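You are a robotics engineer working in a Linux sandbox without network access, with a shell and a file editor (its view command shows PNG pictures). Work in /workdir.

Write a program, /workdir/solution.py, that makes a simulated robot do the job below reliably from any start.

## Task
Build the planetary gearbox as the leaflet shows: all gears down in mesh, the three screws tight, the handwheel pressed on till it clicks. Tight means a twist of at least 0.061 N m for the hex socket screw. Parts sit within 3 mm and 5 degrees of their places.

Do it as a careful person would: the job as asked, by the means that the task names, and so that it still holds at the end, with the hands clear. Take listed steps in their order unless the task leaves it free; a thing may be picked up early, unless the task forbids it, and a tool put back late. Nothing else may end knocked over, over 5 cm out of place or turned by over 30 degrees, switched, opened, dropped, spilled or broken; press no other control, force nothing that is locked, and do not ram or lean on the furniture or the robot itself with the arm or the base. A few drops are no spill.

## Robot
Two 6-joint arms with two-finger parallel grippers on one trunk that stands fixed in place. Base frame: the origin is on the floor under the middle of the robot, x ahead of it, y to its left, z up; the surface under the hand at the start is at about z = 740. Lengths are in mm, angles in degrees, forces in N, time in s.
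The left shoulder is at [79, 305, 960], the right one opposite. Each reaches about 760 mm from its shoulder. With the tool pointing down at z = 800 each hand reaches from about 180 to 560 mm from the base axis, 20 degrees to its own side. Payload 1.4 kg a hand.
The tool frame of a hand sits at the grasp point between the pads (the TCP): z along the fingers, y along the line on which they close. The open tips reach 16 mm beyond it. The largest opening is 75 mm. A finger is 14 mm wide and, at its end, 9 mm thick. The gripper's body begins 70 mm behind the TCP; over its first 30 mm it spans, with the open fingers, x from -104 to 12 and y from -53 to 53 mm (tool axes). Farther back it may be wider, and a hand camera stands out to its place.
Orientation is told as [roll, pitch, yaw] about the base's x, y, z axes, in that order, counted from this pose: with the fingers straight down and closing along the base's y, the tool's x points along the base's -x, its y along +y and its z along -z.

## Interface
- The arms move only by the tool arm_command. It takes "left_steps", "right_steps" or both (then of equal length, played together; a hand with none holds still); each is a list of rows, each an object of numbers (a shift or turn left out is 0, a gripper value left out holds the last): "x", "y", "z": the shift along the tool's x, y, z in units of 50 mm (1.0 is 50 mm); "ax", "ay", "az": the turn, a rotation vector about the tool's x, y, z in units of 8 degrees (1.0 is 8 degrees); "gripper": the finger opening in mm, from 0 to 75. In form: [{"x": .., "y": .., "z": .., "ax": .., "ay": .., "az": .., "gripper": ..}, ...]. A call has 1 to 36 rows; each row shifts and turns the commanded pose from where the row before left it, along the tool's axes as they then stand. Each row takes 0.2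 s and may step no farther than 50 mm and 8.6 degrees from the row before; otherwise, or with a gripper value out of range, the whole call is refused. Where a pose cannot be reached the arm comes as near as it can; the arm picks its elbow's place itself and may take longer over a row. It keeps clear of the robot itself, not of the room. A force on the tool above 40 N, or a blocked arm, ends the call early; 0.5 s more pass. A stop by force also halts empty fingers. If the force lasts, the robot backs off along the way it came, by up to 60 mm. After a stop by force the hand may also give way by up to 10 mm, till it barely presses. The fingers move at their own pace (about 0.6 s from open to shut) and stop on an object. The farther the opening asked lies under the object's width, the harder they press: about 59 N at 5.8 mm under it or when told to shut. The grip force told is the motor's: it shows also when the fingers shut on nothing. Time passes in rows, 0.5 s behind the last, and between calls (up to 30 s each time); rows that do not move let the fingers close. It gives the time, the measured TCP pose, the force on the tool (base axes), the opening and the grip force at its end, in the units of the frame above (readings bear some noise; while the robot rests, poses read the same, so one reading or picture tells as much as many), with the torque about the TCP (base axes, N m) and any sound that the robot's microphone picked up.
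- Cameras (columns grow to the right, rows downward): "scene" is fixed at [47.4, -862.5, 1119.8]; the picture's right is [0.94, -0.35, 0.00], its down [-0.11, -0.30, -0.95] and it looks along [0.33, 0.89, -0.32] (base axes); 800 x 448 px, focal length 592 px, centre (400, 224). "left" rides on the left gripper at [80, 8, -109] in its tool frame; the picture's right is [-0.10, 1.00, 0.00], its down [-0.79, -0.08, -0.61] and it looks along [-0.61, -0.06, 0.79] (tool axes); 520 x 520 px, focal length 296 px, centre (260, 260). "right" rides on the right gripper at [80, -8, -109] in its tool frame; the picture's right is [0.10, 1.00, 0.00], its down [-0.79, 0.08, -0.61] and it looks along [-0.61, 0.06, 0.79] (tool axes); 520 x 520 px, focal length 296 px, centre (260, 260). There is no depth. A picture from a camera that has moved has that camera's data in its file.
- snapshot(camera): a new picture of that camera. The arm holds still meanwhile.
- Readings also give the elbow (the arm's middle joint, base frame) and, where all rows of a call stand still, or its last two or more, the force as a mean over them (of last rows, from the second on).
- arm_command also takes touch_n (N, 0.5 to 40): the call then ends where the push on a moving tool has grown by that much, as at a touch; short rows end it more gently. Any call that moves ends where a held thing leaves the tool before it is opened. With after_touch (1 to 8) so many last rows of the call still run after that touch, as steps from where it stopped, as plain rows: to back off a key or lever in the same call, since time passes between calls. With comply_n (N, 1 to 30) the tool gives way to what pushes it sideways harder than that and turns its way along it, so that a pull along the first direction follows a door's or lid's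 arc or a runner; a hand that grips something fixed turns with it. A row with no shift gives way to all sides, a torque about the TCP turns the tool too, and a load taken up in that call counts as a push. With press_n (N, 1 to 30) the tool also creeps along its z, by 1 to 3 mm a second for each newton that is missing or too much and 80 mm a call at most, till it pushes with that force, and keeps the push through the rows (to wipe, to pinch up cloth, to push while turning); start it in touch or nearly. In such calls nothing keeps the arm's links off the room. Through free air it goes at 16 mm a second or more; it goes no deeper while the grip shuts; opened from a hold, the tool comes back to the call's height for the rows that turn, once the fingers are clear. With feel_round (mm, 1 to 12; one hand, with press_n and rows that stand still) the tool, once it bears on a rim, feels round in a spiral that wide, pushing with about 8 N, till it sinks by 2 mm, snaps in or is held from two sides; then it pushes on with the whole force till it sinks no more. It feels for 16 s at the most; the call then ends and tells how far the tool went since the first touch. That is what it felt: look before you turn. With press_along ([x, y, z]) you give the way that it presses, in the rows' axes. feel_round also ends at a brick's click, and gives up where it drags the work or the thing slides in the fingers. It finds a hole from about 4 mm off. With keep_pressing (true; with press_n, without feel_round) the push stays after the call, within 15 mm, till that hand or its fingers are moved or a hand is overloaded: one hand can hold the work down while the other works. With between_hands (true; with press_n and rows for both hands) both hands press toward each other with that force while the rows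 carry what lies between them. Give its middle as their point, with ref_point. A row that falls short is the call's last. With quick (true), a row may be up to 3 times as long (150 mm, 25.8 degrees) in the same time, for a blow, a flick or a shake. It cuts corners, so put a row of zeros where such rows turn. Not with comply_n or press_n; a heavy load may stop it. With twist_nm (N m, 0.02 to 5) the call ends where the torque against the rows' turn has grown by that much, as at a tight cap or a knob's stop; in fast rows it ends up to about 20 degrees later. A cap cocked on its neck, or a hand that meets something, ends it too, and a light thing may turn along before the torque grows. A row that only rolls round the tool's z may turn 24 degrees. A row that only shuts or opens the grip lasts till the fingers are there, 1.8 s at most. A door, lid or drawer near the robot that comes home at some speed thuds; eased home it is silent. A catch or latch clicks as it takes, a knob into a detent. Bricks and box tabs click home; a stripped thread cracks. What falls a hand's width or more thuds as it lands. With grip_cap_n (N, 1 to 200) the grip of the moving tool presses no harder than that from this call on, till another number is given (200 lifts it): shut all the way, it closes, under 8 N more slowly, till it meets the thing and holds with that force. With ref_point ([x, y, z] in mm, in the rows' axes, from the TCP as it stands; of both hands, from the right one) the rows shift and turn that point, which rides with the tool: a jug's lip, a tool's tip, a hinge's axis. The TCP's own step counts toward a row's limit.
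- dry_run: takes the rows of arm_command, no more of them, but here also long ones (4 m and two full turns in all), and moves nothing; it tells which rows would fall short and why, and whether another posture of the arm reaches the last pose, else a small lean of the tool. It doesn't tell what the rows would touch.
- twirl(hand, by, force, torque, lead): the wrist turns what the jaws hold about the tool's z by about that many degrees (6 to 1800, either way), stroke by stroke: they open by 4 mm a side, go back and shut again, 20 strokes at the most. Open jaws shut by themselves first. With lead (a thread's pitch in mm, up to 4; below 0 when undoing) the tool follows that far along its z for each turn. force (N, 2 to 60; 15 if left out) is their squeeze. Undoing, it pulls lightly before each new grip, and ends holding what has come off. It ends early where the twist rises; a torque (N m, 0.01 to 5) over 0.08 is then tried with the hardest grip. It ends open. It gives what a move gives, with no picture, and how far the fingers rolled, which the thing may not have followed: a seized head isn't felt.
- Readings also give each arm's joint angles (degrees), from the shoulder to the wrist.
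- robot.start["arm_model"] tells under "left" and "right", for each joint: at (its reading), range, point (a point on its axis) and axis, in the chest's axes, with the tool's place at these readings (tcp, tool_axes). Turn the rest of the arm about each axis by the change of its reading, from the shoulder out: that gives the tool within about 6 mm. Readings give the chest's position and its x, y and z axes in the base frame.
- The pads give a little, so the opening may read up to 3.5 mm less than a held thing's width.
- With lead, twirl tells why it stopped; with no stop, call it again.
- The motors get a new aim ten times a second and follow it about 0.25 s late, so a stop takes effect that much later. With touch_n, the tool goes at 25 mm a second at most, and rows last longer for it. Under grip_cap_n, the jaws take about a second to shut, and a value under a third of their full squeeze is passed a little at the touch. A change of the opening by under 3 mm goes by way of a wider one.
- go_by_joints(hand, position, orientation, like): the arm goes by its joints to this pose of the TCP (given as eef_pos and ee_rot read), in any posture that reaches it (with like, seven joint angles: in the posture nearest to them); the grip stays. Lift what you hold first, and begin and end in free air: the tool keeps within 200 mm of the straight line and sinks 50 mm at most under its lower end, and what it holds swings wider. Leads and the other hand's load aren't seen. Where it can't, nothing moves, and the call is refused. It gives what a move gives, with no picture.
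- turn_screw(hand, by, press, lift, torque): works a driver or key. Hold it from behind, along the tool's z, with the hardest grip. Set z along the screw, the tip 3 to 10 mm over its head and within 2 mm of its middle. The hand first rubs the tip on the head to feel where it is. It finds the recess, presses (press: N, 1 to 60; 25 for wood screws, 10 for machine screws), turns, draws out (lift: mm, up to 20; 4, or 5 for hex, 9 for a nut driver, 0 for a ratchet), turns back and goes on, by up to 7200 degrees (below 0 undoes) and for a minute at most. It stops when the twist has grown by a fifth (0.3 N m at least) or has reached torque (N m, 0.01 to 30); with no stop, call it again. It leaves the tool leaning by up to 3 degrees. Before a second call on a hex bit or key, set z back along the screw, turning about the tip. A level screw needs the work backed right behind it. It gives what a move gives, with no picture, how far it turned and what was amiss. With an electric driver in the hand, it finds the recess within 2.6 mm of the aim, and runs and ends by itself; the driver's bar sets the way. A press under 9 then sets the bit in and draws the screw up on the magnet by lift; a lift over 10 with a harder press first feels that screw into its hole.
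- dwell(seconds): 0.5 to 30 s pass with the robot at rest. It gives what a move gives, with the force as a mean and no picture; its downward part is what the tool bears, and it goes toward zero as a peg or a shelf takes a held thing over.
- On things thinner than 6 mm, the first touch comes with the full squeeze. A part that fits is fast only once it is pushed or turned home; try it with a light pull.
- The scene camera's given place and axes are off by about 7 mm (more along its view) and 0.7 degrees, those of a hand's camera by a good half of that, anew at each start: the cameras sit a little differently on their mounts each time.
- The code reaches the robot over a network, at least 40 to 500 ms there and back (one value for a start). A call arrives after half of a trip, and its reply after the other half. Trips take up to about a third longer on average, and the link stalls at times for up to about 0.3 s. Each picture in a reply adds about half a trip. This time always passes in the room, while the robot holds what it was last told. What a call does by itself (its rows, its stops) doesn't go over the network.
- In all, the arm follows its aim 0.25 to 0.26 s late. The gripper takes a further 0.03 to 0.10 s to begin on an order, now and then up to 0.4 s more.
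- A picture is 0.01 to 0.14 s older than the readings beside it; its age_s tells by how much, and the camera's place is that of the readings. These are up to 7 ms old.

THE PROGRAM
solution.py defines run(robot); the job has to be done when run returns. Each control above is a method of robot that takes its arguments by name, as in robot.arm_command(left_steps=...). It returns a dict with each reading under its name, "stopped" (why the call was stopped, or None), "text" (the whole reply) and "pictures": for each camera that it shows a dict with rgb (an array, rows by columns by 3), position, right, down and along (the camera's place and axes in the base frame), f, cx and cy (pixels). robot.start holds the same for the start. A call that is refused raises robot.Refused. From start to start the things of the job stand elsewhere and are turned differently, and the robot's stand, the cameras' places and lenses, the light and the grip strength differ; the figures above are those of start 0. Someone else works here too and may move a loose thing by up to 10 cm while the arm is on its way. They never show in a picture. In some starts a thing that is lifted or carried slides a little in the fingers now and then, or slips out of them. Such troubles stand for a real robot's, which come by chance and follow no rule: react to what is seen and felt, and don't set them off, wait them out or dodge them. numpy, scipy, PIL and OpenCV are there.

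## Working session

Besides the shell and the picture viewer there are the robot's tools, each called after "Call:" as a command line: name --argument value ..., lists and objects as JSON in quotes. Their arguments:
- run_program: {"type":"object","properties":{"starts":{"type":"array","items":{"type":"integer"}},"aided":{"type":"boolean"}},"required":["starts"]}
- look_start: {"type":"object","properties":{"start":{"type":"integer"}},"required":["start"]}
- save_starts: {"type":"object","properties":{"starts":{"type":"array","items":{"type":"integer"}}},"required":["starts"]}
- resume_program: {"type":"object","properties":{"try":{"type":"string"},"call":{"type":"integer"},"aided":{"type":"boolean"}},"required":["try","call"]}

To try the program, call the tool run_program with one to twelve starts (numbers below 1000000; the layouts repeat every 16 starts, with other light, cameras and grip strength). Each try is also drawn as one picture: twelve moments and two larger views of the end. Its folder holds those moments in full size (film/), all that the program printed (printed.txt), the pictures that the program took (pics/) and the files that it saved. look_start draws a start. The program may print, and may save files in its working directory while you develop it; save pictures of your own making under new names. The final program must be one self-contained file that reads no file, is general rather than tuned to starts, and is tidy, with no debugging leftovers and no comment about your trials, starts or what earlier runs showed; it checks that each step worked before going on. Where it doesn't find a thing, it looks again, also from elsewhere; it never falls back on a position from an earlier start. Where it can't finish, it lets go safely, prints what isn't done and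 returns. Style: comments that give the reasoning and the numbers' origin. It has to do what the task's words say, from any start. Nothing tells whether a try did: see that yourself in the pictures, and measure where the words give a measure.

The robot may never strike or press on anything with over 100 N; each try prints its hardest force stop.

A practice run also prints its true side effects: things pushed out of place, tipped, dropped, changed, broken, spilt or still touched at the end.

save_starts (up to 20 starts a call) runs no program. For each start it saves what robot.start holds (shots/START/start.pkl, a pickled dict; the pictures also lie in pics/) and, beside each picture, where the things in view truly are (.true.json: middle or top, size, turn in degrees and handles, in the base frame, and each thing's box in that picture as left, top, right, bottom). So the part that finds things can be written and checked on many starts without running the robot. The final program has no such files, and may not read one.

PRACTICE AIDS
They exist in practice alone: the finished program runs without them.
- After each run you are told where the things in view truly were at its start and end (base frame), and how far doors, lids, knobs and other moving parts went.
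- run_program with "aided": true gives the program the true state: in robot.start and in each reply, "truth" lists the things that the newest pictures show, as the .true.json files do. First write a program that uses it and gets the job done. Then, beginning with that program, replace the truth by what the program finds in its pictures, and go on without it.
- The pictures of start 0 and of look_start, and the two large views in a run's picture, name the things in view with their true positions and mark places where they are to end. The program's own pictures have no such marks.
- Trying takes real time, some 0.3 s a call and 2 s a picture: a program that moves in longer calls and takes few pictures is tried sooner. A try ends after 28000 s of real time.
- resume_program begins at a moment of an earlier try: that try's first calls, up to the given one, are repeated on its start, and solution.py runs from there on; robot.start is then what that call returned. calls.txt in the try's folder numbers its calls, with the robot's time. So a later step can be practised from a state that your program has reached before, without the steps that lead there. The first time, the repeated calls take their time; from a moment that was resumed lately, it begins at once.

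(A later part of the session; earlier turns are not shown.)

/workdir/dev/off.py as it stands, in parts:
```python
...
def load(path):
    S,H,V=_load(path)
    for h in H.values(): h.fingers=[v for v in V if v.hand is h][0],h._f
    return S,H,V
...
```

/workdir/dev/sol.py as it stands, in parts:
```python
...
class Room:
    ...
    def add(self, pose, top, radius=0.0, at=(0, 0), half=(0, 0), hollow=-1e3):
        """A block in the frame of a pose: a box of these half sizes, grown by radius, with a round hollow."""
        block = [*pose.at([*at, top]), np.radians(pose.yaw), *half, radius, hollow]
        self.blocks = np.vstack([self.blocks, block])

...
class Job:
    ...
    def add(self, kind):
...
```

Call:
run_program --starts '[52,62,49,55]'

```text
start 52: the program crashed; ended at 71 s after 44 calls; force stops 0; side effects: none; picture: runs/021_start52/film.png
truly, at the start (base frame, mm): gearbox base middle [302.0, -154.0, 754.0], turned 23.0 degrees; ball bearing middle [435.0, -244.0, 761.0], turned -90.0 degrees; planet gear middle [261.0, 249.0, 747.0], turned 37.0 degrees; ball bearing middle [418.0, -291.0, 755.0], turned -85.0 degrees; planet gear middle [504.0, 79.0, 747.0], turned -77.0 degrees; ball bearing middle [413.0, -334.0, 755.0], turned -86.0 degrees; planet gear middle [550.0, 215.0, 747.0], turned -35.0 degrees; sun gear middle [298.0, -375.0, 759.0], turned 34.0 degrees; ring gear middle [298.0, 99.0, 747.0], turned 31.0 degrees; three-armed keeper middle [476.0, -40.0, 744.0], turned -23.0 degrees; hex socket screw middle [340.0, -352.0, 747.0], turned -125.0 degrees; hex socket screw middle [443.0, -65.0, 747.0], turned -123.0 degrees; hex socket screw middle [511.0, -242.0, 747.0], turned 107.0 degrees; handwheel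 middle [456.0, -165.0, 748.0], turned 6.0 degrees; tee handle hex key middle [420.0, -391.0, 813.0], turned 0.0 degrees; model plinth middle [371.0, 412.0, 749.0], turned -90.0 degrees
truly, at the end (base frame, mm): gearbox base middle [302.0, -154.0, 754.0], turned 23.0 degrees; ball bearing middle [435.0, -244.0, 761.0], turned -90.0 degrees; planet gear middle [261.0, 249.0, 747.0], turned 37.0 degrees; ball bearing middle [418.0, -291.0, 755.0], turned -85.0 degrees; ball bearing middle [413.0, -334.0, 755.0], turned -86.0 degrees; sun gear middle [298.0, -375.0, 759.0], turned 34.0 degrees; ring gear middle [298.0, 99.0, 747.0], turned 31.0 degrees; three-armed keeper middle [476.0, -40.0, 744.0], turned -23.0 degrees; hex socket screw middle [340.0, -352.0, 747.0], turned -125.0 degrees; hex socket screw middle [443.0, -65.0, 747.0], turned -123.0 degrees; hex socket screw middle [511.0, -242.0, 747.0], turned 107.0 degrees; handwheel middle [456.0, -165.0, 748.0], turned 6.0 degrees; tee handle hex key middle [420.0, -391.0, 813.0], turned 0.0 degrees; planetary gearbox leaflet middle [680.0, -58.0, 873.0], turned -90.0 degrees
Traceback (most recent call last):
  File "solution.py", line 1741, in run
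    job = Job(robot); job.survey(); job.take_stock()
                      ~~~~~~~~~~^^
  File "solution.py", line 1308, in survey
    self.study_base(hand)
    ~~~~~~~~~~~~~~~^^^^^^
  File "solution.py", line 1285, in study_base
    hand.go(Pose(place, tool_axes(yaw, lean)), grip=75, rest=2)
    ~~~~~~~^^^^^^^^^^^^^^^^^^^^^^^^^^^^^^^^^^^^^^^^^^^^^^^^^^^^
  File "solution.py", line 903, in go
    raise Trouble("a place is out of reach")
<run_path>.Trouble: a place is out of reach

start 62: the program ran to its end; ended at 480 s after 269 calls; force stops 0; side effects: none; picture: runs/021_start62/film.png
truly, at the start (base frame, mm): gearbox base middle [346.0, -159.0, 754.0], turned 9.0 degrees; ball bearing middle [485.0, -194.0, 761.0], turned -90.0 degrees; planet gear middle [331.0, -31.0, 747.0], turned -31.0 degrees; ball bearing middle [485.0, -240.0, 761.0], turned -90.0 degrees; planet gear middle [466.0, 31.0, 747.0], turned 108.0 degrees; ball bearing middle [446.0, -277.0, 755.0], turned -85.0 degrees; planet gear middle [311.0, 249.0, 747.0], turned -100.0 degrees; sun gear middle [532.0, -215.0, 759.0], turned -125.0 degrees; ring gear middle [345.0, 128.0, 747.0], turned 8.0 degrees; three-armed keeper middle [512.0, -90.0, 744.0], turned -47.0 degrees; hex socket screw middle [406.0, -10.0, 747.0], turned 26.0 degrees; hex socket screw middle [560.0, -257.0, 747.0], turned -38.0 degrees; hex socket screw middle [524.0, -287.0, 747.0], turned -12.0 degrees; handwheel middle [319.0, -288.0, 748.0], turned -129.0 degrees; tee handle hex key middle [470.0, -341.0, 813.0], turned 0.0 degrees
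truly, at the end (base frame, mm): gearbox base middle [344.0, -159.0, 754.0], turned 9.0 degrees; planet gear middle [373.0, -170.0, 758.0], turned -71.0 degrees; ball bearing middle [340.0, -130.0, 754.0], turned -53.0 degrees; planet gear middle [320.0, -178.0, 758.0], turned -13.0 degrees; planet gear middle [377.0, 229.0, 747.0], turned -105.0 degrees; sun gear middle [345.0, -159.0, 770.0], turned -82.0 degrees; ring gear middle [345.0, 128.0, 747.0], turned 8.0 degrees; three-armed keeper middle [512.0, -90.0, 744.0], turned -47.0 degrees; hex socket screw middle [406.0, -10.0, 747.0], turned 26.0 degrees; hex socket screw middle [560.0, -257.0, 747.0], turned -38.0 degrees; hex socket screw middle [524.0, -287.0, 747.0], turned -12.0 degrees; handwheel middle [319.0, -288.0, 748.0], turned -129.0 degrees; tee handle hex key middle [470.0, -341.0, 813.0], turned 0.0 degrees; model plinth middle [421.0, 462.0, 749.0], turned -90.0 degrees
bearing 191.8
bearing 239.3
bearing 292.1
sun gear 337.9
planet 387.4
planet 468.8
planet failed

start 49: the program ran to its end; ended at 567 s after 187 calls; force stops 0; side effects: none; picture: runs/021_start49/film.png
truly, at the start (base frame, mm): gearbox base middle [408.0, -127.0, 754.0], turned -94.0 degrees; ball bearing middle [485.0, -244.0, 761.0], turned -90.0 degrees; planet gear middle [379.0, 258.0, 747.0], turned -116.0 degrees; ball bearing middle [457.0, -285.0, 755.0], turned -86.0 degrees; planet gear middle [575.0, 200.0, 747.0], turned -175.0 degrees; ball bearing middle [470.0, -350.0, 755.0], turned -88.0 degrees; planet gear middle [534.0, 137.0, 747.0], turned 127.0 degrees; sun gear middle [543.0, -255.0, 759.0], turned -139.0 degrees; ring gear middle [350.0, 53.0, 747.0], turned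 61.0 degrees; three-armed keeper middle [502.0, 5.0, 744.0], turned -180.0 degrees; hex socket screw middle [530.0, -140.0, 747.0], turned -85.0 degrees; hex socket screw middle [461.0, -450.0, 747.0], turned -52.0 degrees; hex socket screw middle [379.0, -247.0, 747.0], turned -123.0 degrees; handwheel middle [327.0, -299.0, 748.0], turned 128.0 degrees; tee handle hex key middle [470.0, -391.0, 813.0], turned 0.0 degrees; model plinth middle [421.0, 412.0, 749.0], turned -90.0 degrees
truly, at the end (base frame, mm): gearbox base middle [420.0, -144.0, 754.0], turned -88.0 degrees; ball bearing middle [485.0, -244.0, 761.0], turned -90.0 degrees; planet gear middle [379.0, 258.0, 747.0], turned -116.0 degrees; ball bearing middle [457.0, -285.0, 755.0], turned -86.0 degrees; planet gear middle [575.0, 200.0, 747.0], turned -175.0 degrees; ball bearing middle [470.0, -350.0, 755.0], turned -88.0 degrees; planet gear middle [534.0, 137.0, 747.0], turned 127.0 degrees; sun gear middle [420.0, -144.0, 770.0], turned 82.0 degrees; ring gear middle [350.0, 53.0, 747.0], turned 61.0 degrees; three-armed keeper middle [414.0, -134.0, 770.0], turned 32.0 degrees; hex socket screw middle [404.0, -119.0, 776.0], turned -99.0 degrees; hex socket screw middle [461.0, -450.0, 747.0], turned -52.0 degrees; hex socket screw middle [379.0, -247.0, 747.0], turned -123.0 degrees; handwheel middle [420.0, -144.0, 787.0], turned 125.0 degrees; model plinth middle [421.0, 412.0, 749.0], turned -90.0 degrees; tee handle hex key middle [470.0, -391.0, 813.0], turned 0.0 degrees
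sun gear 169.5
keeper 216.7
screw 514.8
handwheel 567.0

start 55: the program ran to its end; ended at 353 s after 170 calls; force stops 0; side effects: pg screw1 is still touched; picture: runs/021_start55/film.png
truly, at the start (base frame, mm): gearbox base middle [352.0, 19.0, 754.0], turned 93.0 degrees; ball bearing middle [444.0, -111.0, 755.0], turned -97.0 degrees; planet gear middle [364.0, 316.0, 747.0], turned 92.0 degrees; ball bearing middle [485.0, -140.0, 761.0], turned -90.0 degrees; planet gear middle [477.0, 331.0, 747.0], turned -131.0 degrees; ball bearing middle [467.0, -197.0, 755.0], turned -112.0 degrees; planet gear middle [534.0, 25.0, 747.0], turned 49.0 degrees; sun gear middle [338.0, -89.0, 759.0], turned 148.0 degrees; ring gear middle [382.0, 194.0, 747.0], turned -103.0 degrees; three-armed keeper middle [526.0, 148.0, 744.0], turned 6.0 degrees; hex socket screw middle [486.0, 281.0, 747.0], turned -6.0 degrees; hex socket screw middle [477.0, 14.0, 747.0], turned 158.0 degrees; hex socket screw middle [558.0, -78.0, 747.0], turned -164.0 degrees; handwheel middle [387.0, -266.0, 748.0], turned 44.0 degrees; tee handle hex key middle [470.0, -241.0, 813.0], turned 0.0 degrees; planetary gearbox leaflet middle [721.0, 165.0, 873.0], turned -86.0 degrees
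truly, at the end (base frame, mm): gearbox base middle [352.0, 19.0, 754.0], turned 93.0 degrees; ball bearing middle [444.0, -111.0, 755.0], turned -97.0 degrees; planet gear middle [364.0, 316.0, 747.0], turned 92.0 degrees; ball bearing middle [485.0, -140.0, 761.0], turned -90.0 degrees; planet gear middle [477.0, 331.0, 747.0], turned -131.0 degrees; ball bearing middle [467.0, -197.0, 755.0], turned -112.0 degrees; planet gear middle [534.0, 25.0, 747.0], turned 49.0 degrees; sun gear middle [352.0, 19.0, 770.0], turned -178.0 degrees; ring gear middle [382.0, 194.0, 747.0], turned -103.0 degrees; three-armed keeper middle [358.0, 9.0, 771.0], turned -147.0 degrees; hex socket screw middle [486.0, 281.0, 747.0], turned -6.0 degrees; hex socket screw middle [370.0, -8.0, 782.0], turned 70.0 degrees; hex socket screw middle [558.0, -78.0, 747.0], turned -164.0 degrees; handwheel middle [387.0, -266.0, 748.0], turned 44.0 degrees; tee handle hex key middle [470.0, -241.0, 813.0], turned 0.0 degrees; planetary gearbox leaflet middle [721.0, 165.0, 873.0], turned -86.0 degrees
sun gear 203.4
keeper 209.5
screw failed
```

```bash
cd /workdir; grep -v '#' runs/021_start49/log.txt | sed -n '/== sun/,$p' | cut -c1-420
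```

```text
== sun gear [550.9 -242.7 740.0] direct right 0 0.24 1.77 2.01 4.77 t 56.20
 refind sun gear [0.7 -1.4 0.0] 0.15 0.94 1.00
 touch [-0.1 0.6 0.7] [0.5 -0.3 -0.5] [-1.7 0.3 3.9]
 refind sun gear [-0.2 -0.3 0.0] 0.12 0.91 1.00
 at grasp [-0.8 0.2 16.5]
 at grasp [-0.7 -1.6 -1.3]
 shut 8.30 [-0.5 -0.4 1.2]
 held [-0.5 0.2 31.3] [-1.2 -0.0 0.0] -0.37 0.91 0.58 8.30
 held [-1.0 0.0 31.3] [-0.5 -0.2 0.0] -0.66 0.91 0.58 8.30
 base [0.1 0.6 0.8] -0.01 [0.2 -0.1] 100 2
 @ trial [0.9 -0.5 24.9 0.0 -0.3 0.0] [0.4 0.5 0.5 -0.4 0.0 0.0]
 held [-1.2 -0.0 31.3] [-0.2 -0.0 0.0] -0.21 0.91 0.57 8.30
 base [-0.1 0.3 -0.7] -0.03 [0.3 -0.2] 98 2
 @ in [0.7 0.3 16.6 0.0 -0.1 0.1] [-1.1 -0.8 1.0]
 @ on [0.6 0.8 11.0 0.0 0.1 0.2] [1.9 -0.3 11.2]
 held [-1.4 0.0 31.3] [-0.2 0.1 0.0] 0.01 0.90 0.56 8.30
 base [-0.7 0.3 -0.5] -0.26 [0.4 -0.1] 94 2
 @ down [1.2 0.4 11.5 0.3 0.1 0.4] [1.9 -0.3 11.2]
 base [0.2 0.0 1.7] 0.50 [0.2 -0.1] 104 2
 after sun gear [-0.8 0.1 0.0] 0.33 0.91 1.00
== keeper [500.9 29.6 740.0] direct right -7 0.77 0.50 1.80 3.50 t 169.50
 refind keeper [1.1 0.4 0.0] 0.63 0.94 1.00
 touch [-0.1 0.3 3.3] [0.3 0.0 -0.3] [0.0 -0.6 4.5]
 refind keeper [0.9 0.2 0.0] 0.13 0.86 1.00
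 at grasp [-1.0 0.3 0.6]
 shut 14.70 [-0.7 -0.1 0.1]
 held [23.2 0.1 20.0] [0.1 0.2 0.0] -0.41 0.81 0.93 14.70
 held [23.2 -0.1 20.0] [-0.0 -0.2 -0.0] -0.21 0.70 0.93 14.70
 base [-0.9 -0.8 0.2] 0.00 [-0.0 0.0] 75 0
 @ trial [1.2 0.3 52.3 0.5 0.3 0.1] [0.3 0.5 0.6 -0.4 0.0 0.0]
 held [23.2 -0.1 20.0] [0.0 -0.0 0.0] -0.02 0.70 0.93 14.70
 base [0.1 -0.2 -0.8] 0.03 [0.0 0.0] 79 0
 @ in [0.7 0.2 27.0 0.5 0.3 0.4] [1.1 0.1 3.2]
 @ on [0.6 0.4 24.9 0.5 0.3 0.4] [-0.4 -0.4 8.6]
 held [22.8 -0.0 20.0] [-0.4 0.1 -0.0] -0.16 0.61 0.93 14.70
 base [0.7 0.2 -1.1] -0.00 [0.1 0.0] 94 0
 @ down [0.2 0.2 26.0 0.4 0.2 0.4] [-0.4 -0.4 8.6]
 base [-0.7 0.3 1.9] -0.02 [0.1 0.0] 104 0
 keeper [-0.2 -0.3 25.0] 0.61 0.85 1.00
 after sun gear [-0.8 -2.0 0.0] -8.11 0.37 1.00
 after keeper [0.3 -0.0 0.0] 0.00 0.85 1.00
== screw [533.6 -127.7 740.0] direct right 0 0.34 0.18 0.52 3.18 t 216.70
 refind screw [2.4 -0.1 0.0] 0.00 0.89 1.00
 touch [0.9 0.2 0.6] [0.3 -0.1 0.4] [-1.7 0.0 5.0]
 refind screw [-1.0 1.2 0.0] 0.00 0.84 1.00
 at grasp [-1.8 1.1 10.3]
 at grasp [-0.2 0.1 -1.8]
 shut 6.60 [0.2 -0.3 -0.4]
 held [-0.7 -0.7 26.7] [-0.4 -0.8 -0.0] 0.00 0.88 0.49 6.60
 held [-0.3 -0.6 26.7] [0.4 0.0 0.0] 0.00 0.93 0.49 6.60
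 base [1.4 0.2 -0.8] -0.76 [0.3 -0.2] 97 0
 keeper [-0.2 -0.5 25.0] 0.72 0.76 1.00
 @ trial [0.2 -0.7 37.2 0.0 0.1 -0.2] [0.4 0.5 0.6 -0.6 0.0 0.0]
 held [0.8 -0.2 26.7] [1.1 0.5 0.0] 0.00 0.91 0.52 6.60
 base [-0.4 0.4 -0.5] -2.01 [0.3 -0.3] 94 0
 keeper [-0.3 -0.2 25.0] 2.26 0.70 0.94
 @ in [-0.8 -0.5 28.8 -0.3 0.1 0.2] [0.0 -1.4 2.3]
 @ on [-0.9 -0.9 28.2 -0.3 0.2 0.2] [2.5 1.1 12.4]
 held [-0.1 -0.5 26.7] [-0.9 -0.3 -0.0] 0.00 0.89 0.49 6.60
 base [-0.1 -0.7 -0.8] -1.62 [0.3 -0.2] 92 0
 keeper [-0.4 -0.6 25.0] 1.30 0.68 0.88
 @ down [0.3 -0.7 29.0 0.0 0.1 0.3] [2.5 1.1 12.4]
 twirl [32.4 -0.4 26.1] -161.53 the twist at the wrist rose to the torque asked for fingers rolled: 44.0
 base [-7.5 -3.5 0.8] -1.32 [0.2 -0.4] 77 0
 keeper [2.3 1.7 25.0] -4.50 0.49 0.63
 twirl [31.3 -5.8 16.0] -175.72 the twist at the wrist rose to the torque asked for fingers rolled: 56.0
 base [7.5 0.7 0.1] 2.16 [0.3 -0.4] 55 0
 keeper [-0.4 0.0 25.0] 1.50 0.61 0.90
 twirl [32.9 2.2 9.9] -179.01 the arm has no room for the strokes fingers rolled: 12.0
 base [1.0 -3.4 -0.7] 0.40 [0.4 -0.4] 64 0
 keeper [0.4 -0.8 25.0] -0.17 0.10 0.34
 twirl [41.5 -0.9 14.9] 162.23 the arm has no room for the strokes fingers rolled: 52.0
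 base [6.4 -11.3 -0.0] -0.81 [0.5 -0.3] 52 0
 keeper [6.0 -6.0 25.0] -4.50 0.46 0.20
 twirl [55.4 -1.9 9.6] -176.28 the twist at the wrist rose to the torque asked for fingers rolled: 26.0
 base [6.3 0.0 0.6] 0.18 [0.0 -0.0] 21 0
 keeper [1.0 0.2 25.0] 3.02 0.58 0.42
 base [-0.5 0.0 0.4] 0.69 [0.1 -0.4] 67 0
 keeper [0.2 -0.6 25.0] -1.50 0.56 0.37
 after sun gear [-1.3 -0.5 0.0] -2.50 0.36 0.59
 after screw [-1.2 0.2 -0.0] -0.00 0.88 0.98
== handwheel [335.7 -294.2 740.0] direct right 0 0.00 0.05 0.05 3.05 t 514.80
 refind handwheel [-1.5 0.3 0.0] 0.00 0.97 1.00
 touch [-0.6 -1.0 -1.1] [-0.4 0.3 0.3] [0.2 0.2 7.1]
 refind handwheel [-0.4 -1.0 0.0] 0.00 0.92 1.00
 at grasp [0.2 0.0 1.5]
 shut 32.20 [-0.1 0.5 1.3]
 held [-1.0 -0.0 16.2] [-1.0 0.4 -0.0] 0.00 0.79 0.90 32.20
 held [-1.5 -0.1 16.2] [-0.5 -0.1 -0.0] 0.00 0.79 0.91 32.20
 base [-0.3 0.2 -0.4] -0.54 [0.1 0.2] 78 0
 keeper [-0.4 -0.8 25.0] 0.79 0.72 0.72
 @ trial [-0.4 0.9 52.3 0.1 -0.3 0.3] [0.3 0.8 0.1 -0.1 0.0 0.0]
 held [-1.5 0.2 16.2] [-0.1 0.3 -0.0] 0.00 0.78 0.90 32.20
 base [0.3 0.4 -0.4] 0.08 [0.1 0.1] 75 0
 keeper [-0.6 -0.7 25.0] -0.29 0.74 0.59
 @ in [-0.6 -0.5 43.5 0.2 -0.2 0.0] [0.4 0.1 1.5]
  sound heard snap
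 @ on [-0.8 -0.2 38.8 0.1 -0.1 -0.0] [-0.9 -1.5 8.4]
 held [-0.8 0.4 16.2] [0.8 0.1 0.0] 0.00 0.79 0.90 32.20
 base [-0.1 -0.4 -0.4] -0.69 [0.3 0.1] 78 0
 keeper [-0.7 0.3 25.0] 1.04 0.65 0.58
 @ down [-1.6 0.3 39.3 -0.2 -0.1 0.1] [-0.9 -1.5 8.4]
 press 8 [1.2 1.8 38.6] [-0.4 -0.8 17.2] 
 press 14 [2.1 4.7 35.4] [1.5 -0.4 26.9] 
  cut stopped in row 10 (right hand): the arm was blocked; the commanded pose is now the measured one 
 press 20 [3.3 2.7 36.9] [2.2 -0.2 2.8] 
  cut stopped in row 28 (right hand): the arm was blocked; the commanded pose is now the measured one 
 press 26 [3.9 2.8 36.7] [1.0 -0.2 2.6] 
 base [-1.0 0.1 1.4] 1.07 [0.2 0.1] 82 0
 keeper [-0.5 0.1 25.0] -1.06 0.26 1.00
 after sun gear [-8.4 -1.8 -0.0] 4.68 0.15 1.00
 after handwheel [-3.2 -0.4 0.0] -0.00 0.94 1.00
```

View /workdir/runs/021_start49/film.png

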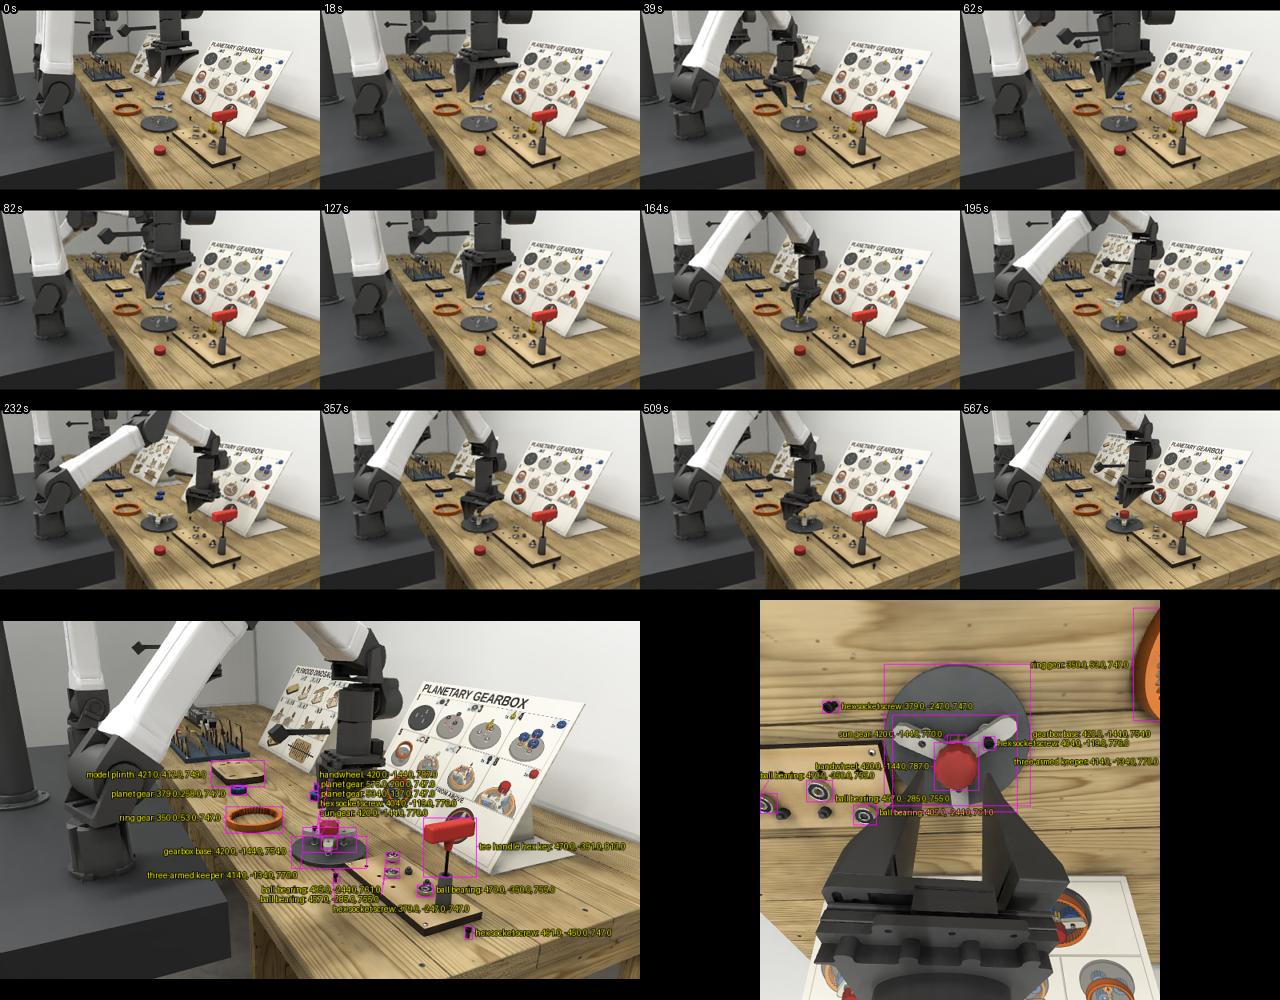

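```bash
cd /workdir && ls runs/021_start49 && grep -n -i -B2 -A2 twirl runs/021_start49/calls.txt | cut -c1-260 | head -40; grep '#' runs/021_start49/log.txt | tr -d '\n' | cut -c1-900
```

```text
calls.txt
film
film.png
log.txt
pics
printed.txt
snaps.pkl
solution.py
survey.pkl
142-142 256.2 s arm_command
143-143 256.5 s snapshot
144:144 274.0 s twirl
145-145 274.2 s snapshot
146:146 356.9 s twirl
147-147 357.1 s snapshot
148:148 414.2 s twirl
149-149 414.4 s snapshot
150:150 456.6 s twirl
151-151 456.8 s snapshot
152:152 509.3 s twirl
153-153 509.6 s snapshot
154-154 511.3 s arm_command
   # 0 find   # 1 find   # 2 held   # 3 held   # 4 held   # 5 held   # 6 after   # 7 find   # 8 find   # 9 held   # 10 held   # 11 held   # 12 held   # 13 after   # 14 find   # 15 find   # 16 held   # 17 held   # 18 held   # 19 held   # 20 twirl   # 21 twirl   # 22 twirl   # 23 twirl   # 24 twirl   # 25 after   # 26 find   # 27 find   # 28 held   # 29 held   # 30 held   # 31 held   # 32 after
```

```bash
cd /workdir && grep -v '#' runs/021_start55/log.txt | sed -n '/== keeper/,$p' | cut -c1-220 | grep -v '^ *File\|^    '
```

```text
== keeper [522.3 136.7 740.0] direct left 0 0.88 0.47 1.36 3.47 t 125.30
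 refind keeper [1.0 0.0 0.0] -0.13 0.97 1.00
 touch [1.1 -0.5 -2.5] [-0.3 -0.0 -0.1] [0.7 0.5 2.5]
 refind keeper [-0.1 0.0 0.0] -0.15 0.84 1.00
 at grasp [0.7 -1.1 0.7]
 shut 15.30 [0.8 -0.0 0.2]
 held [22.7 0.2 16.7] [0.6 0.3 0.0] 0.10 0.81 0.94 15.30
 held [22.6 -0.1 16.7] [-0.0 -0.3 -0.0] -0.32 0.67 0.94 15.30
 base [1.2 -1.1 -0.4] 0.08 [0.3 0.2] 71 0
 @ trial [1.0 0.3 53.5 0.3 0.4 -0.1] [0.4 0.6 0.7 -0.5 0.0 0.0]
 held [22.6 -0.0 16.7] [-0.0 0.1 0.0] 0.19 0.67 0.94 15.30
 base [0.2 -0.9 -1.2] -0.17 [0.3 0.2] 59 0
 @ in [0.8 -0.4 37.8 0.3 0.5 0.1] [1.6 0.7 7.9]
 @ on [-1.1 -0.8 25.1 0.3 0.1 -0.6] [3.2 -2.5 6.8]
 held [22.4 -0.1 16.7] [-0.3 -0.1 -0.0] -0.35 0.57 0.94 15.30
 base [-0.5 0.1 -0.5] 0.36 [0.5 0.3] 72 0
 @ down [-0.5 -0.7 25.6 -0.4 -0.1 -0.5] [3.2 -2.5 6.8]
 base [0.1 0.1 1.5] 0.10 [0.3 0.2] 79 0
 keeper [-0.1 0.0 25.0] -0.33 0.82 1.00
 after sun gear [9.1 -2.8 -0.0] -7.50 0.00 0.04
 after keeper [0.0 -0.1 0.0] -0.02 0.82 1.00
== screw [471.8 13.1 740.0] direct left 0 0.28 0.19 0.47 3.19 t 258.70
 refind screw [0.7 -0.4 0.0] 0.00 0.94 1.00
 touch [1.4 -0.1 -1.2] [-0.2 -0.1 -0.2] [0.1 1.1 3.3]
 refind screw [0.2 0.4 0.0] 0.00 0.87 1.00
 at grasp [-0.6 -1.2 10.3]
 at grasp [-1.0 -0.8 -2.1]
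 shut 6.90 [-0.5 0.2 -1.8]
 held [1.9 0.3 28.1] [1.5 0.5 0.0] 0.00 0.95 0.63 6.90
 held [1.5 0.2 28.1] [-0.5 -0.1 -0.0] 0.00 0.91 0.63 6.90
 base [0.7 -0.2 -0.3] 0.12 [0.2 0.1] 82 0
 keeper [0.1 0.2 25.0] -0.09 0.84 0.94
 @ trial [0.5 0.6 38.8 0.5 0.1 0.1] [0.4 0.7 0.5 -0.5 0.0 0.0]
 held [2.1 0.4 28.1] [0.7 0.2 0.0] 0.00 0.86 0.63 6.90
 base [-0.4 -0.0 -0.7] 0.34 [0.3 0.1] 76 0
 keeper [0.1 0.2 25.0] -0.39 0.79 0.88
 @ in [1.7 -0.5 34.3 -0.1 0.1 0.4] [2.4 -1.9 5.6]
 @ on [1.4 -0.6 33.1 -0.1 -0.1 0.3] [0.7 0.5 9.8]
 held [2.6 0.6 28.1] [0.4 0.2 0.0] 0.00 0.90 0.64 6.90
 base [-0.7 -0.1 -1.2] 0.49 [0.4 0.2] 77 0
 keeper [-0.1 -0.3 25.0] -0.55 0.76 0.87
 @ down [1.4 0.1 34.3 -0.1 -0.1 0.3] [0.7 0.5 9.8]
 @ in [1.8 -0.8 35.3 -0.3 -0.2 0.2] [1.6 -2.3 5.6]
 @ on [1.4 -0.9 34.5 -0.3 -0.1 0.4] [-0.2 0.3 10.0]
 held [2.5 1.0 28.1] [-0.1 0.4 -0.0] 0.00 0.90 0.63 6.90
 base [0.2 0.2 -0.2] 0.28 [0.4 0.1] 75 0
 keeper [-0.1 -0.4 25.0] -0.34 0.76 0.88
 @ down [1.4 -0.7 34.7 -0.2 -0.0 0.4] [-0.2 0.3 10.0]
 @ in [1.3 -0.2 35.4 -0.2 -0.1 0.3] [0.2 0.3 5.4]
 @ on [0.7 -0.2 34.5 -0.3 -0.1 0.2] [-0.6 1.2 9.2]
 held [2.6 0.7 28.1] [0.2 -0.3 0.0] 0.00 0.90 0.64 6.90
 base [-0.0 -0.2 0.2] 0.17 [0.4 0.2] 75 0
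 keeper [-0.2 -0.3 25.0] -0.30 0.76 0.87
 @ down [0.5 -0.3 34.3 -0.2 -0.2 0.2] [-0.6 1.2 9.2]
 @ in [1.1 -0.6 35.5 -0.2 -0.2 0.4] [2.4 -0.5 5.1]
 @ on [0.8 -0.9 34.5 -0.3 -0.2 0.4] [-0.5 0.7 8.6]
 held [2.6 1.0 28.1] [-0.1 0.3 -0.0] 0.00 0.91 0.63 6.90
 base [0.1 0.2 -0.1] 0.35 [0.4 0.2] 71 0
 keeper [-0.2 -0.4 25.0] -0.37 0.76 0.87
 @ down [1.0 -0.8 34.6 -0.2 -0.2 0.3] [-0.5 0.7 8.6]
 @ in [1.1 -0.2 35.2 -0.1 -0.3 0.2] [-0.1 0.4 4.9]
 @ on [0.7 -0.4 34.5 -0.2 -0.3 0.2] [0.9 -0.4 9.2]
 held [2.7 0.8 28.1] [0.1 -0.2 0.0] 0.00 0.90 0.63 6.90
 base [-0.0 -0.1 0.0] 0.21 [0.4 0.2] 74 0
 keeper [-0.2 -0.2 25.0] -0.31 0.76 0.87
 @ down [0.5 -0.5 34.5 -0.1 -0.3 0.3] [0.9 -0.4 9.2]
 @ in [1.2 0.6 35.5 -0.0 -0.4 0.1] [2.0 -1.2 6.3]
 @ on [0.5 0.2 34.4 -0.0 -0.4 0.2] [-0.7 0.6 9.5]
 held [2.6 0.4 28.1] [-0.1 -0.4 0.0] 0.00 0.90 0.64 6.90
 base [-0.1 0.1 0.0] 0.33 [0.3 0.2] 74 0
 keeper [-0.1 -0.1 25.0] -0.28 0.77 0.87
 @ down [0.7 -0.2 34.4 -0.1 -0.3 0.2] [-0.7 0.6 9.5]
Traceback (most recent call last):
<run_path>.Trouble: the screw did not go down
```

```bash
cd /workdir/dev && python3 sn.py 021_start49 110 320 4 16-25 31 32
```

```text
(no output)
```

View /workdir/view/a.png

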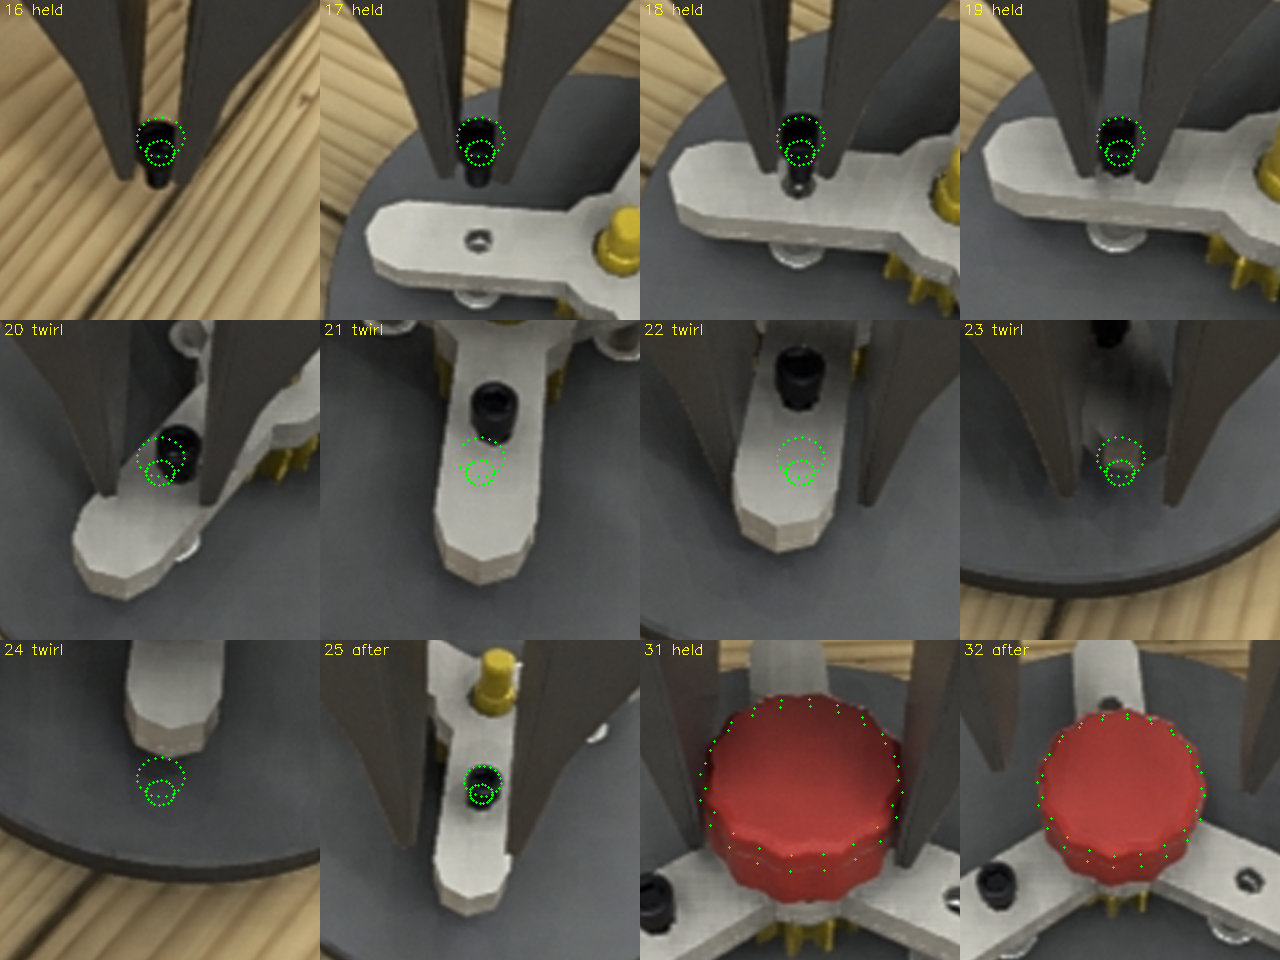

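```bash
cd /workdir && python3 - <<'E'
import json,glob
seen=set()
for f in glob.glob('shots/0/pics/*.true.json'):
    d=json.load(open(f));d=d if isinstance(d,list) else d['things']
    for t in d:
        k=t.get('name')
        if k not in seen: seen.add(k);print(t)
E
ls shots/0/pics; ls runs/021_start49/film runs/021_start49/pics | head -30; cat runs/021_start49/printed.txt
```

```text
{'name': 'gearbox base', 'centre': [278.0, -87.0, 754.0], 'size': [132.0, 132.0, 28.0], 'yaw': -42.0, 'tilt': 0, 'foot_top_z': [740.0, 768.0], 'box': [325, 266, 414, 311]}
{'name': 'ball bearing', 'centre': [435.0, -194.0, 761.0], 'size': [22.0, 22.0, 7.0], 'yaw': -90.0, 'tilt': 0, 'foot_top_z': [758.0, 765.0], 'box': [491, 286, 507, 297]}
{'name': 'planet gear', 'centre': [556.0, 236.0, 747.0], 'size': [39.0, 39.0, 14.0], 'yaw': 148.0, 'tilt': 0, 'foot_top_z': [740.0, 754.0], 'box': [441, 201, 460, 212]}
{'name': 'sun gear', 'centre': [510.0, -401.0, 759.0], 'size': [27.0, 27.0, 38.0], 'yaw': 83.0, 'tilt': 0, 'foot_top_z': [740.0, 778.0], 'box': [631, 340, 658, 377]}
{'name': 'ring gear', 'centre': [319.0, 171.0, 747.0], 'size': [114.0, 114.0, 15.0], 'yaw': -108.0, 'tilt': 0, 'foot_top_z': [740.0, 755.0], 'box': [320, 216, 381, 244]}
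{'name': 'three-armed keeper', 'centre': [482.0, 54.0, 744.0], 'size': [96.0, 85.0, 8.0], 'yaw': -51.0, 'tilt': 0, 'foot_top_z': [740.0, 748.0], 'box': [422, 231, 472, 255]}
{'name': 'hex socket screw', 'centre': [454.0, -136.0, 747.0], 'size': [8.0, 8.0, 15.0], 'yaw': 66.0, 'tilt': 0, 'foot_top_z': [740.0, 755.0], 'box': [488, 276, 494, 287]}
{'name': 'handwheel', 'centre': [310.0, -266.0, 748.0], 'size': [34.0, 34.0, 16.0], 'yaw': 153.0, 'tilt': 0, 'foot_top_z': [740.0, 756.0], 'box': [423, 328, 451, 353]}
{'name': 'tee handle hex key', 'centre': [420.0, -341.0, 813.0], 'size': [72.0, 20.0, 122.0], 'yaw': 0.0, 'tilt': 1, 'foot_top_z': [751.0, 875.0], 'box': [523, 249, 586, 317]}
{'name': 'model plinth', 'centre': [371.0, 462.0, 749.0], 'size': [190.0, 104.0, 18.0], 'yaw': -90.0, 'tilt': 0, 'foot_top_z': [740.0, 758.0], 'box': [311, 174, 370, 204]}
000_left.json
000_left.png
000_left.true.json
000_right.json
000_right.png
000_right.true.json
000_scene.json
000_scene.png
000_scene.true.json
runs/021_start49/film:
00_0s.png
01_18s.png
02_39s.png
03_62s.png
04_82s.png
05_127s.png
06_164s.png
07_195s.png
08_232s.png
09_357s.png
10_509s.png
11_567s.png

runs/021_start49/pics:
000_left.json
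000_left.png
000_right.json
000_right.png
000_scene.json
000_scene.png
003_right.json
003_right.png
005_right.json
005_right.png
008_right.json
008_right.png
012_left.json
012_left.png
014_left.json
sun gear 169.5
keeper 216.7
screw 514.8
handwheel 567.0
```

```bash
cd /workdir && grep -v '#' runs/021_start62/log.txt | sed -n '/== bearing/,$p' | cut -c1-200 | grep -v '^ *File\|^    ' | grep '==\|@\|after\|Trouble\|Missing\|touch\|put\|cut\|sound'; tail -22 runs/021_start62/log.txt | cut -c1-200
```

```text
== bearing [489.1 -211.8 752.0] direct right 0 0.29 0.00 0.29 3.00 t 71.20
 touch [0.6 1.6 0.1] [0.3 -0.2 0.3] [0.4 0.4 5.5]
 @ trial [-0.0 0.0 31.9 -0.2 -0.2 0.0] [0.3 0.7 0.3 -0.3 0.0 0.0]
 @ in [0.5 0.8 28.2 0.2 0.1 0.1] [-0.1 -1.8 4.5]
 @ on [-2.1 0.1 18.6 0.2 0.4 -0.8] [1.4 0.2 1.3]
 @ on [-2.5 0.0 10.1 0.2 0.4 -0.6] [-1.6 -0.7 9.5]
 @ down [-0.9 -0.1 11.0 0.5 0.4 -0.5] [-1.6 -0.7 9.5]
 after bearing [-0.3 0.1 0.0] -0.00 0.66 1.00
== bearing [441.9 -293.3 752.0] direct right 0 0.12 0.01 0.13 3.01 t 191.80
 touch [0.5 0.2 -0.1] [-0.4 -0.4 0.3] [1.0 0.3 5.7]
 @ trial [0.3 0.2 32.1 0.1 0.1 -0.2] [0.3 0.5 0.6 -0.6 0.0 0.0]
 @ in [0.4 -0.5 27.8 0.1 0.0 0.4] [-0.7 0.8 6.4]
 @ on [0.2 -0.2 27.4 0.1 0.1 0.3] [0.3 0.7 10.2]
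 @ down [0.2 -0.0 28.1 0.6 0.0 0.4] [0.3 0.7 10.2]
 @ in [-0.4 -0.7 22.4 -0.2 0.3 0.2] [0.4 -0.4 0.5]
 @ on [-1.1 -0.9 10.6 -0.2 0.4 0.2] [-0.2 -0.6 9.2]
 @ down [-0.8 -1.3 10.7 -0.2 0.5 0.2] [-0.2 -0.6 9.2]
 after bearing [-0.4 -0.0 0.0] -0.00 0.70 1.00
== bearing [487.1 -259.0 752.0] direct right 0 0.22 0.00 0.22 3.00 t 239.30
 touch [0.9 -0.4 0.1] [-0.3 -0.1 0.0] [0.7 -1.4 3.8]
 @ trial [-0.7 0.4 31.4 0.0 -0.1 -0.0] [0.3 0.7 0.2 -0.2 0.0 0.0]
 @ in [0.7 0.6 28.4 -0.0 -0.0 -0.2] [-0.5 0.6 5.7]
 @ on [0.5 0.8 27.9 -0.0 -0.0 -0.2] [0.7 -0.6 9.5]
 @ down [0.9 0.7 28.9 -0.0 -0.1 -0.3] [0.7 -0.6 9.5]
 @ in [-0.1 0.1 23.0 -0.1 0.1 -0.2] [0.6 -0.4 0.8]
 @ on [-0.7 0.2 11.7 -0.1 0.2 -0.2] [-1.6 -1.6 8.6]
 @ down [-0.4 -0.2 11.5 -0.3 0.2 -0.2] [-1.6 -1.6 8.6]
 after bearing [-0.3 -0.1 0.0] -0.00 0.70 1.00
== sun gear [531.7 -235.1 740.0] direct right 0 0.19 1.78 1.97 4.78 t 292.10
 touch [1.0 0.3 0.3] [-0.2 -0.2 0.2] [0.9 -0.3 4.7]
 @ trial [-0.7 0.7 24.7 -0.1 -0.2 -0.1] [0.3 0.7 0.2 -0.3 0.0 0.0]
 @ in [0.6 0.0 15.7 -0.4 -0.2 -0.0] [0.8 -1.0 0.7]
 @ on [-0.2 0.4 10.0 -0.4 -0.2 -0.0] [-0.9 -0.6 9.0]
 @ down [0.4 0.4 10.7 -0.6 -0.3 0.0] [-0.9 -0.6 9.0]
 after sun gear [-0.6 -0.1 0.0] 0.25 0.91 1.00
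== planet [338.1 -41.2 740.0] direct right 0 0.00 0.01 0.01 3.01 t 337.90
 touch [-0.2 0.6 2.1] [0.2 0.2 -0.0] [-0.7 -1.0 6.7]
 @ trial [-0.8 -0.1 31.1 0.3 0.2 0.3] [0.3 0.8 0.0 -0.0 0.0 0.0]
 @ in [0.6 0.8 17.7 0.3 0.4 0.0] [0.6 0.4 4.9]
 @ on [0.0 0.7 17.1 0.3 0.4 -0.1] [-1.1 -0.9 8.3]
 @ down [0.6 0.6 17.8 0.1 0.3 -0.0] [-1.1 -0.9 8.3]
 @ in [0.4 0.3 17.9 0.0 0.3 -0.0] [0.0 -0.7 4.0]
 @ on [-2.3 -0.5 11.1 0.2 0.5 -0.7] [-0.8 -0.4 7.0]
 @ down [-2.0 -0.6 10.8 0.2 0.7 -0.7] [-0.8 -0.4 7.0]
 after sun gear [-0.6 -0.2 0.0] -1.00 0.92 1.00
 after planet [-1.3 -0.2 0.0] -0.09 0.97 0.97
== planet [475.8 14.9 740.0] direct right 0 0.57 0.05 0.62 3.05 t 387.40
 touch [0.4 0.3 2.7] [0.5 -0.2 -0.0] [3.0 2.2 5.2]
 @ trial [0.9 0.3 31.5 -0.2 -0.4 -0.1] [0.4 0.5 0.4 -0.3 0.0 0.0]
 @ in [-0.7 0.5 16.8 0.1 0.0 -0.4] [0.3 0.0 3.9]
 @ on [-1.0 -0.2 15.3 0.1 0.3 -0.5] [0.3 -2.7 3.6]
 @ down [-0.8 -1.4 15.6 1.0 0.3 -0.5] [0.3 -2.7 3.6]
 @ in [-0.8 1.0 23.6 0.3 0.5 0.1] [-1.0 -1.1 9.3]
 @ on [-1.3 1.5 23.5 0.4 0.5 0.0] [-0.3 -1.6 9.2]
 @ down [-1.2 1.5 23.9 1.2 0.5 -0.0] [-0.3 -1.6 9.2]
 @ in [-0.7 0.3 23.7 -0.1 0.1 -0.3] [-1.1 -0.9 10.2]
 @ on [-1.2 0.4 23.6 -0.1 0.1 -0.4] [0.2 -0.1 10.0]
 @ down [-1.1 0.8 23.5 -0.1 0.0 -0.4] [0.2 -0.1 10.0]
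 @ in [-0.5 0.3 23.4 0.0 -0.0 -0.2] [-0.8 -1.0 10.2]
 @ on [-1.0 0.2 23.4 0.1 0.0 -0.3] [-0.4 -1.0 9.3]
 @ down [-1.3 0.5 23.3 -0.7 0.0 -0.3] [-0.4 -1.0 9.3]
 @ in [-1.6 -1.2 12.4 -0.1 0.4 -0.2] [0.1 0.8 0.7]
 @ on [-2.1 -1.2 10.3 -0.1 0.5 -0.1] [-0.6 -0.3 9.8]
 @ down [-1.5 -1.1 10.7 -0.5 0.5 -0.1] [-0.6 -0.3 9.8]
 after sun gear [-0.9 -0.3 0.0] -0.39 0.93 0.84
 after planet [-0.6 -0.5 0.0] 0.24 0.96 0.81
 after planet [-1.4 0.2 -0.0] -2.81 0.97 1.00
== planet [331.4 242.6 740.0] direct left 14 0.00 0.18 1.97 3.18 t 115.80
<run_path>.Missing: the planet was lost from sight
   # 48 after
 after planet [-1.4 0.2 -0.0] -2.81 0.97 1.00
== planet [331.4 242.6 740.0] direct left 14 0.00 0.18 1.97 3.18 t 115.80
 refind planet [14.8 -8.8 0.0] 3.33 0.00 1.00
   # 49 find
Traceback (most recent call last):
  File "solution.py", line 1746, in run
    job.add(kind)
    ~~~~~~~^^^^^^
  File "solution.py", line 1673, in add
    hand, seat = self.fetch(thing)
                 ~~~~~~~~~~^^^^^^^
  File "solution.py", line 1626, in fetch
    self.pick(hand, thing, hold)
    ~~~~~~~~~^^^^^^^^^^^^^^^^^^^
  File "solution.py", line 1429, in pick
    self.refind(hand, thing, 15, any_yaw=True)
    ~~~~~~~~~~~^^^^^^^^^^^^^^^^^^^^^^^^^^^^^^^
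  File "solution.py", line 1408, in refind
    raise Missing(thing)
<run_path>.Missing: the planet was lost from sight
```

```bash
cd /workdir/dev && grep '#' ../runs/021_start55/log.txt | tr -d '\n' | cut -c1-900; python3 sn.py 021_start55 64 320 4 14-25
```

```text
   # 0 find   # 1 find   # 2 held   # 3 held   # 4 held   # 5 held   # 6 after   # 7 find   # 8 find   # 9 held   # 10 held   # 11 held   # 12 held   # 13 after   # 14 find   # 15 find   # 16 held   # 17 held   # 18 held   # 19 held   # 20 held   # 21 held   # 22 held   # 23 held   # 24 held
```

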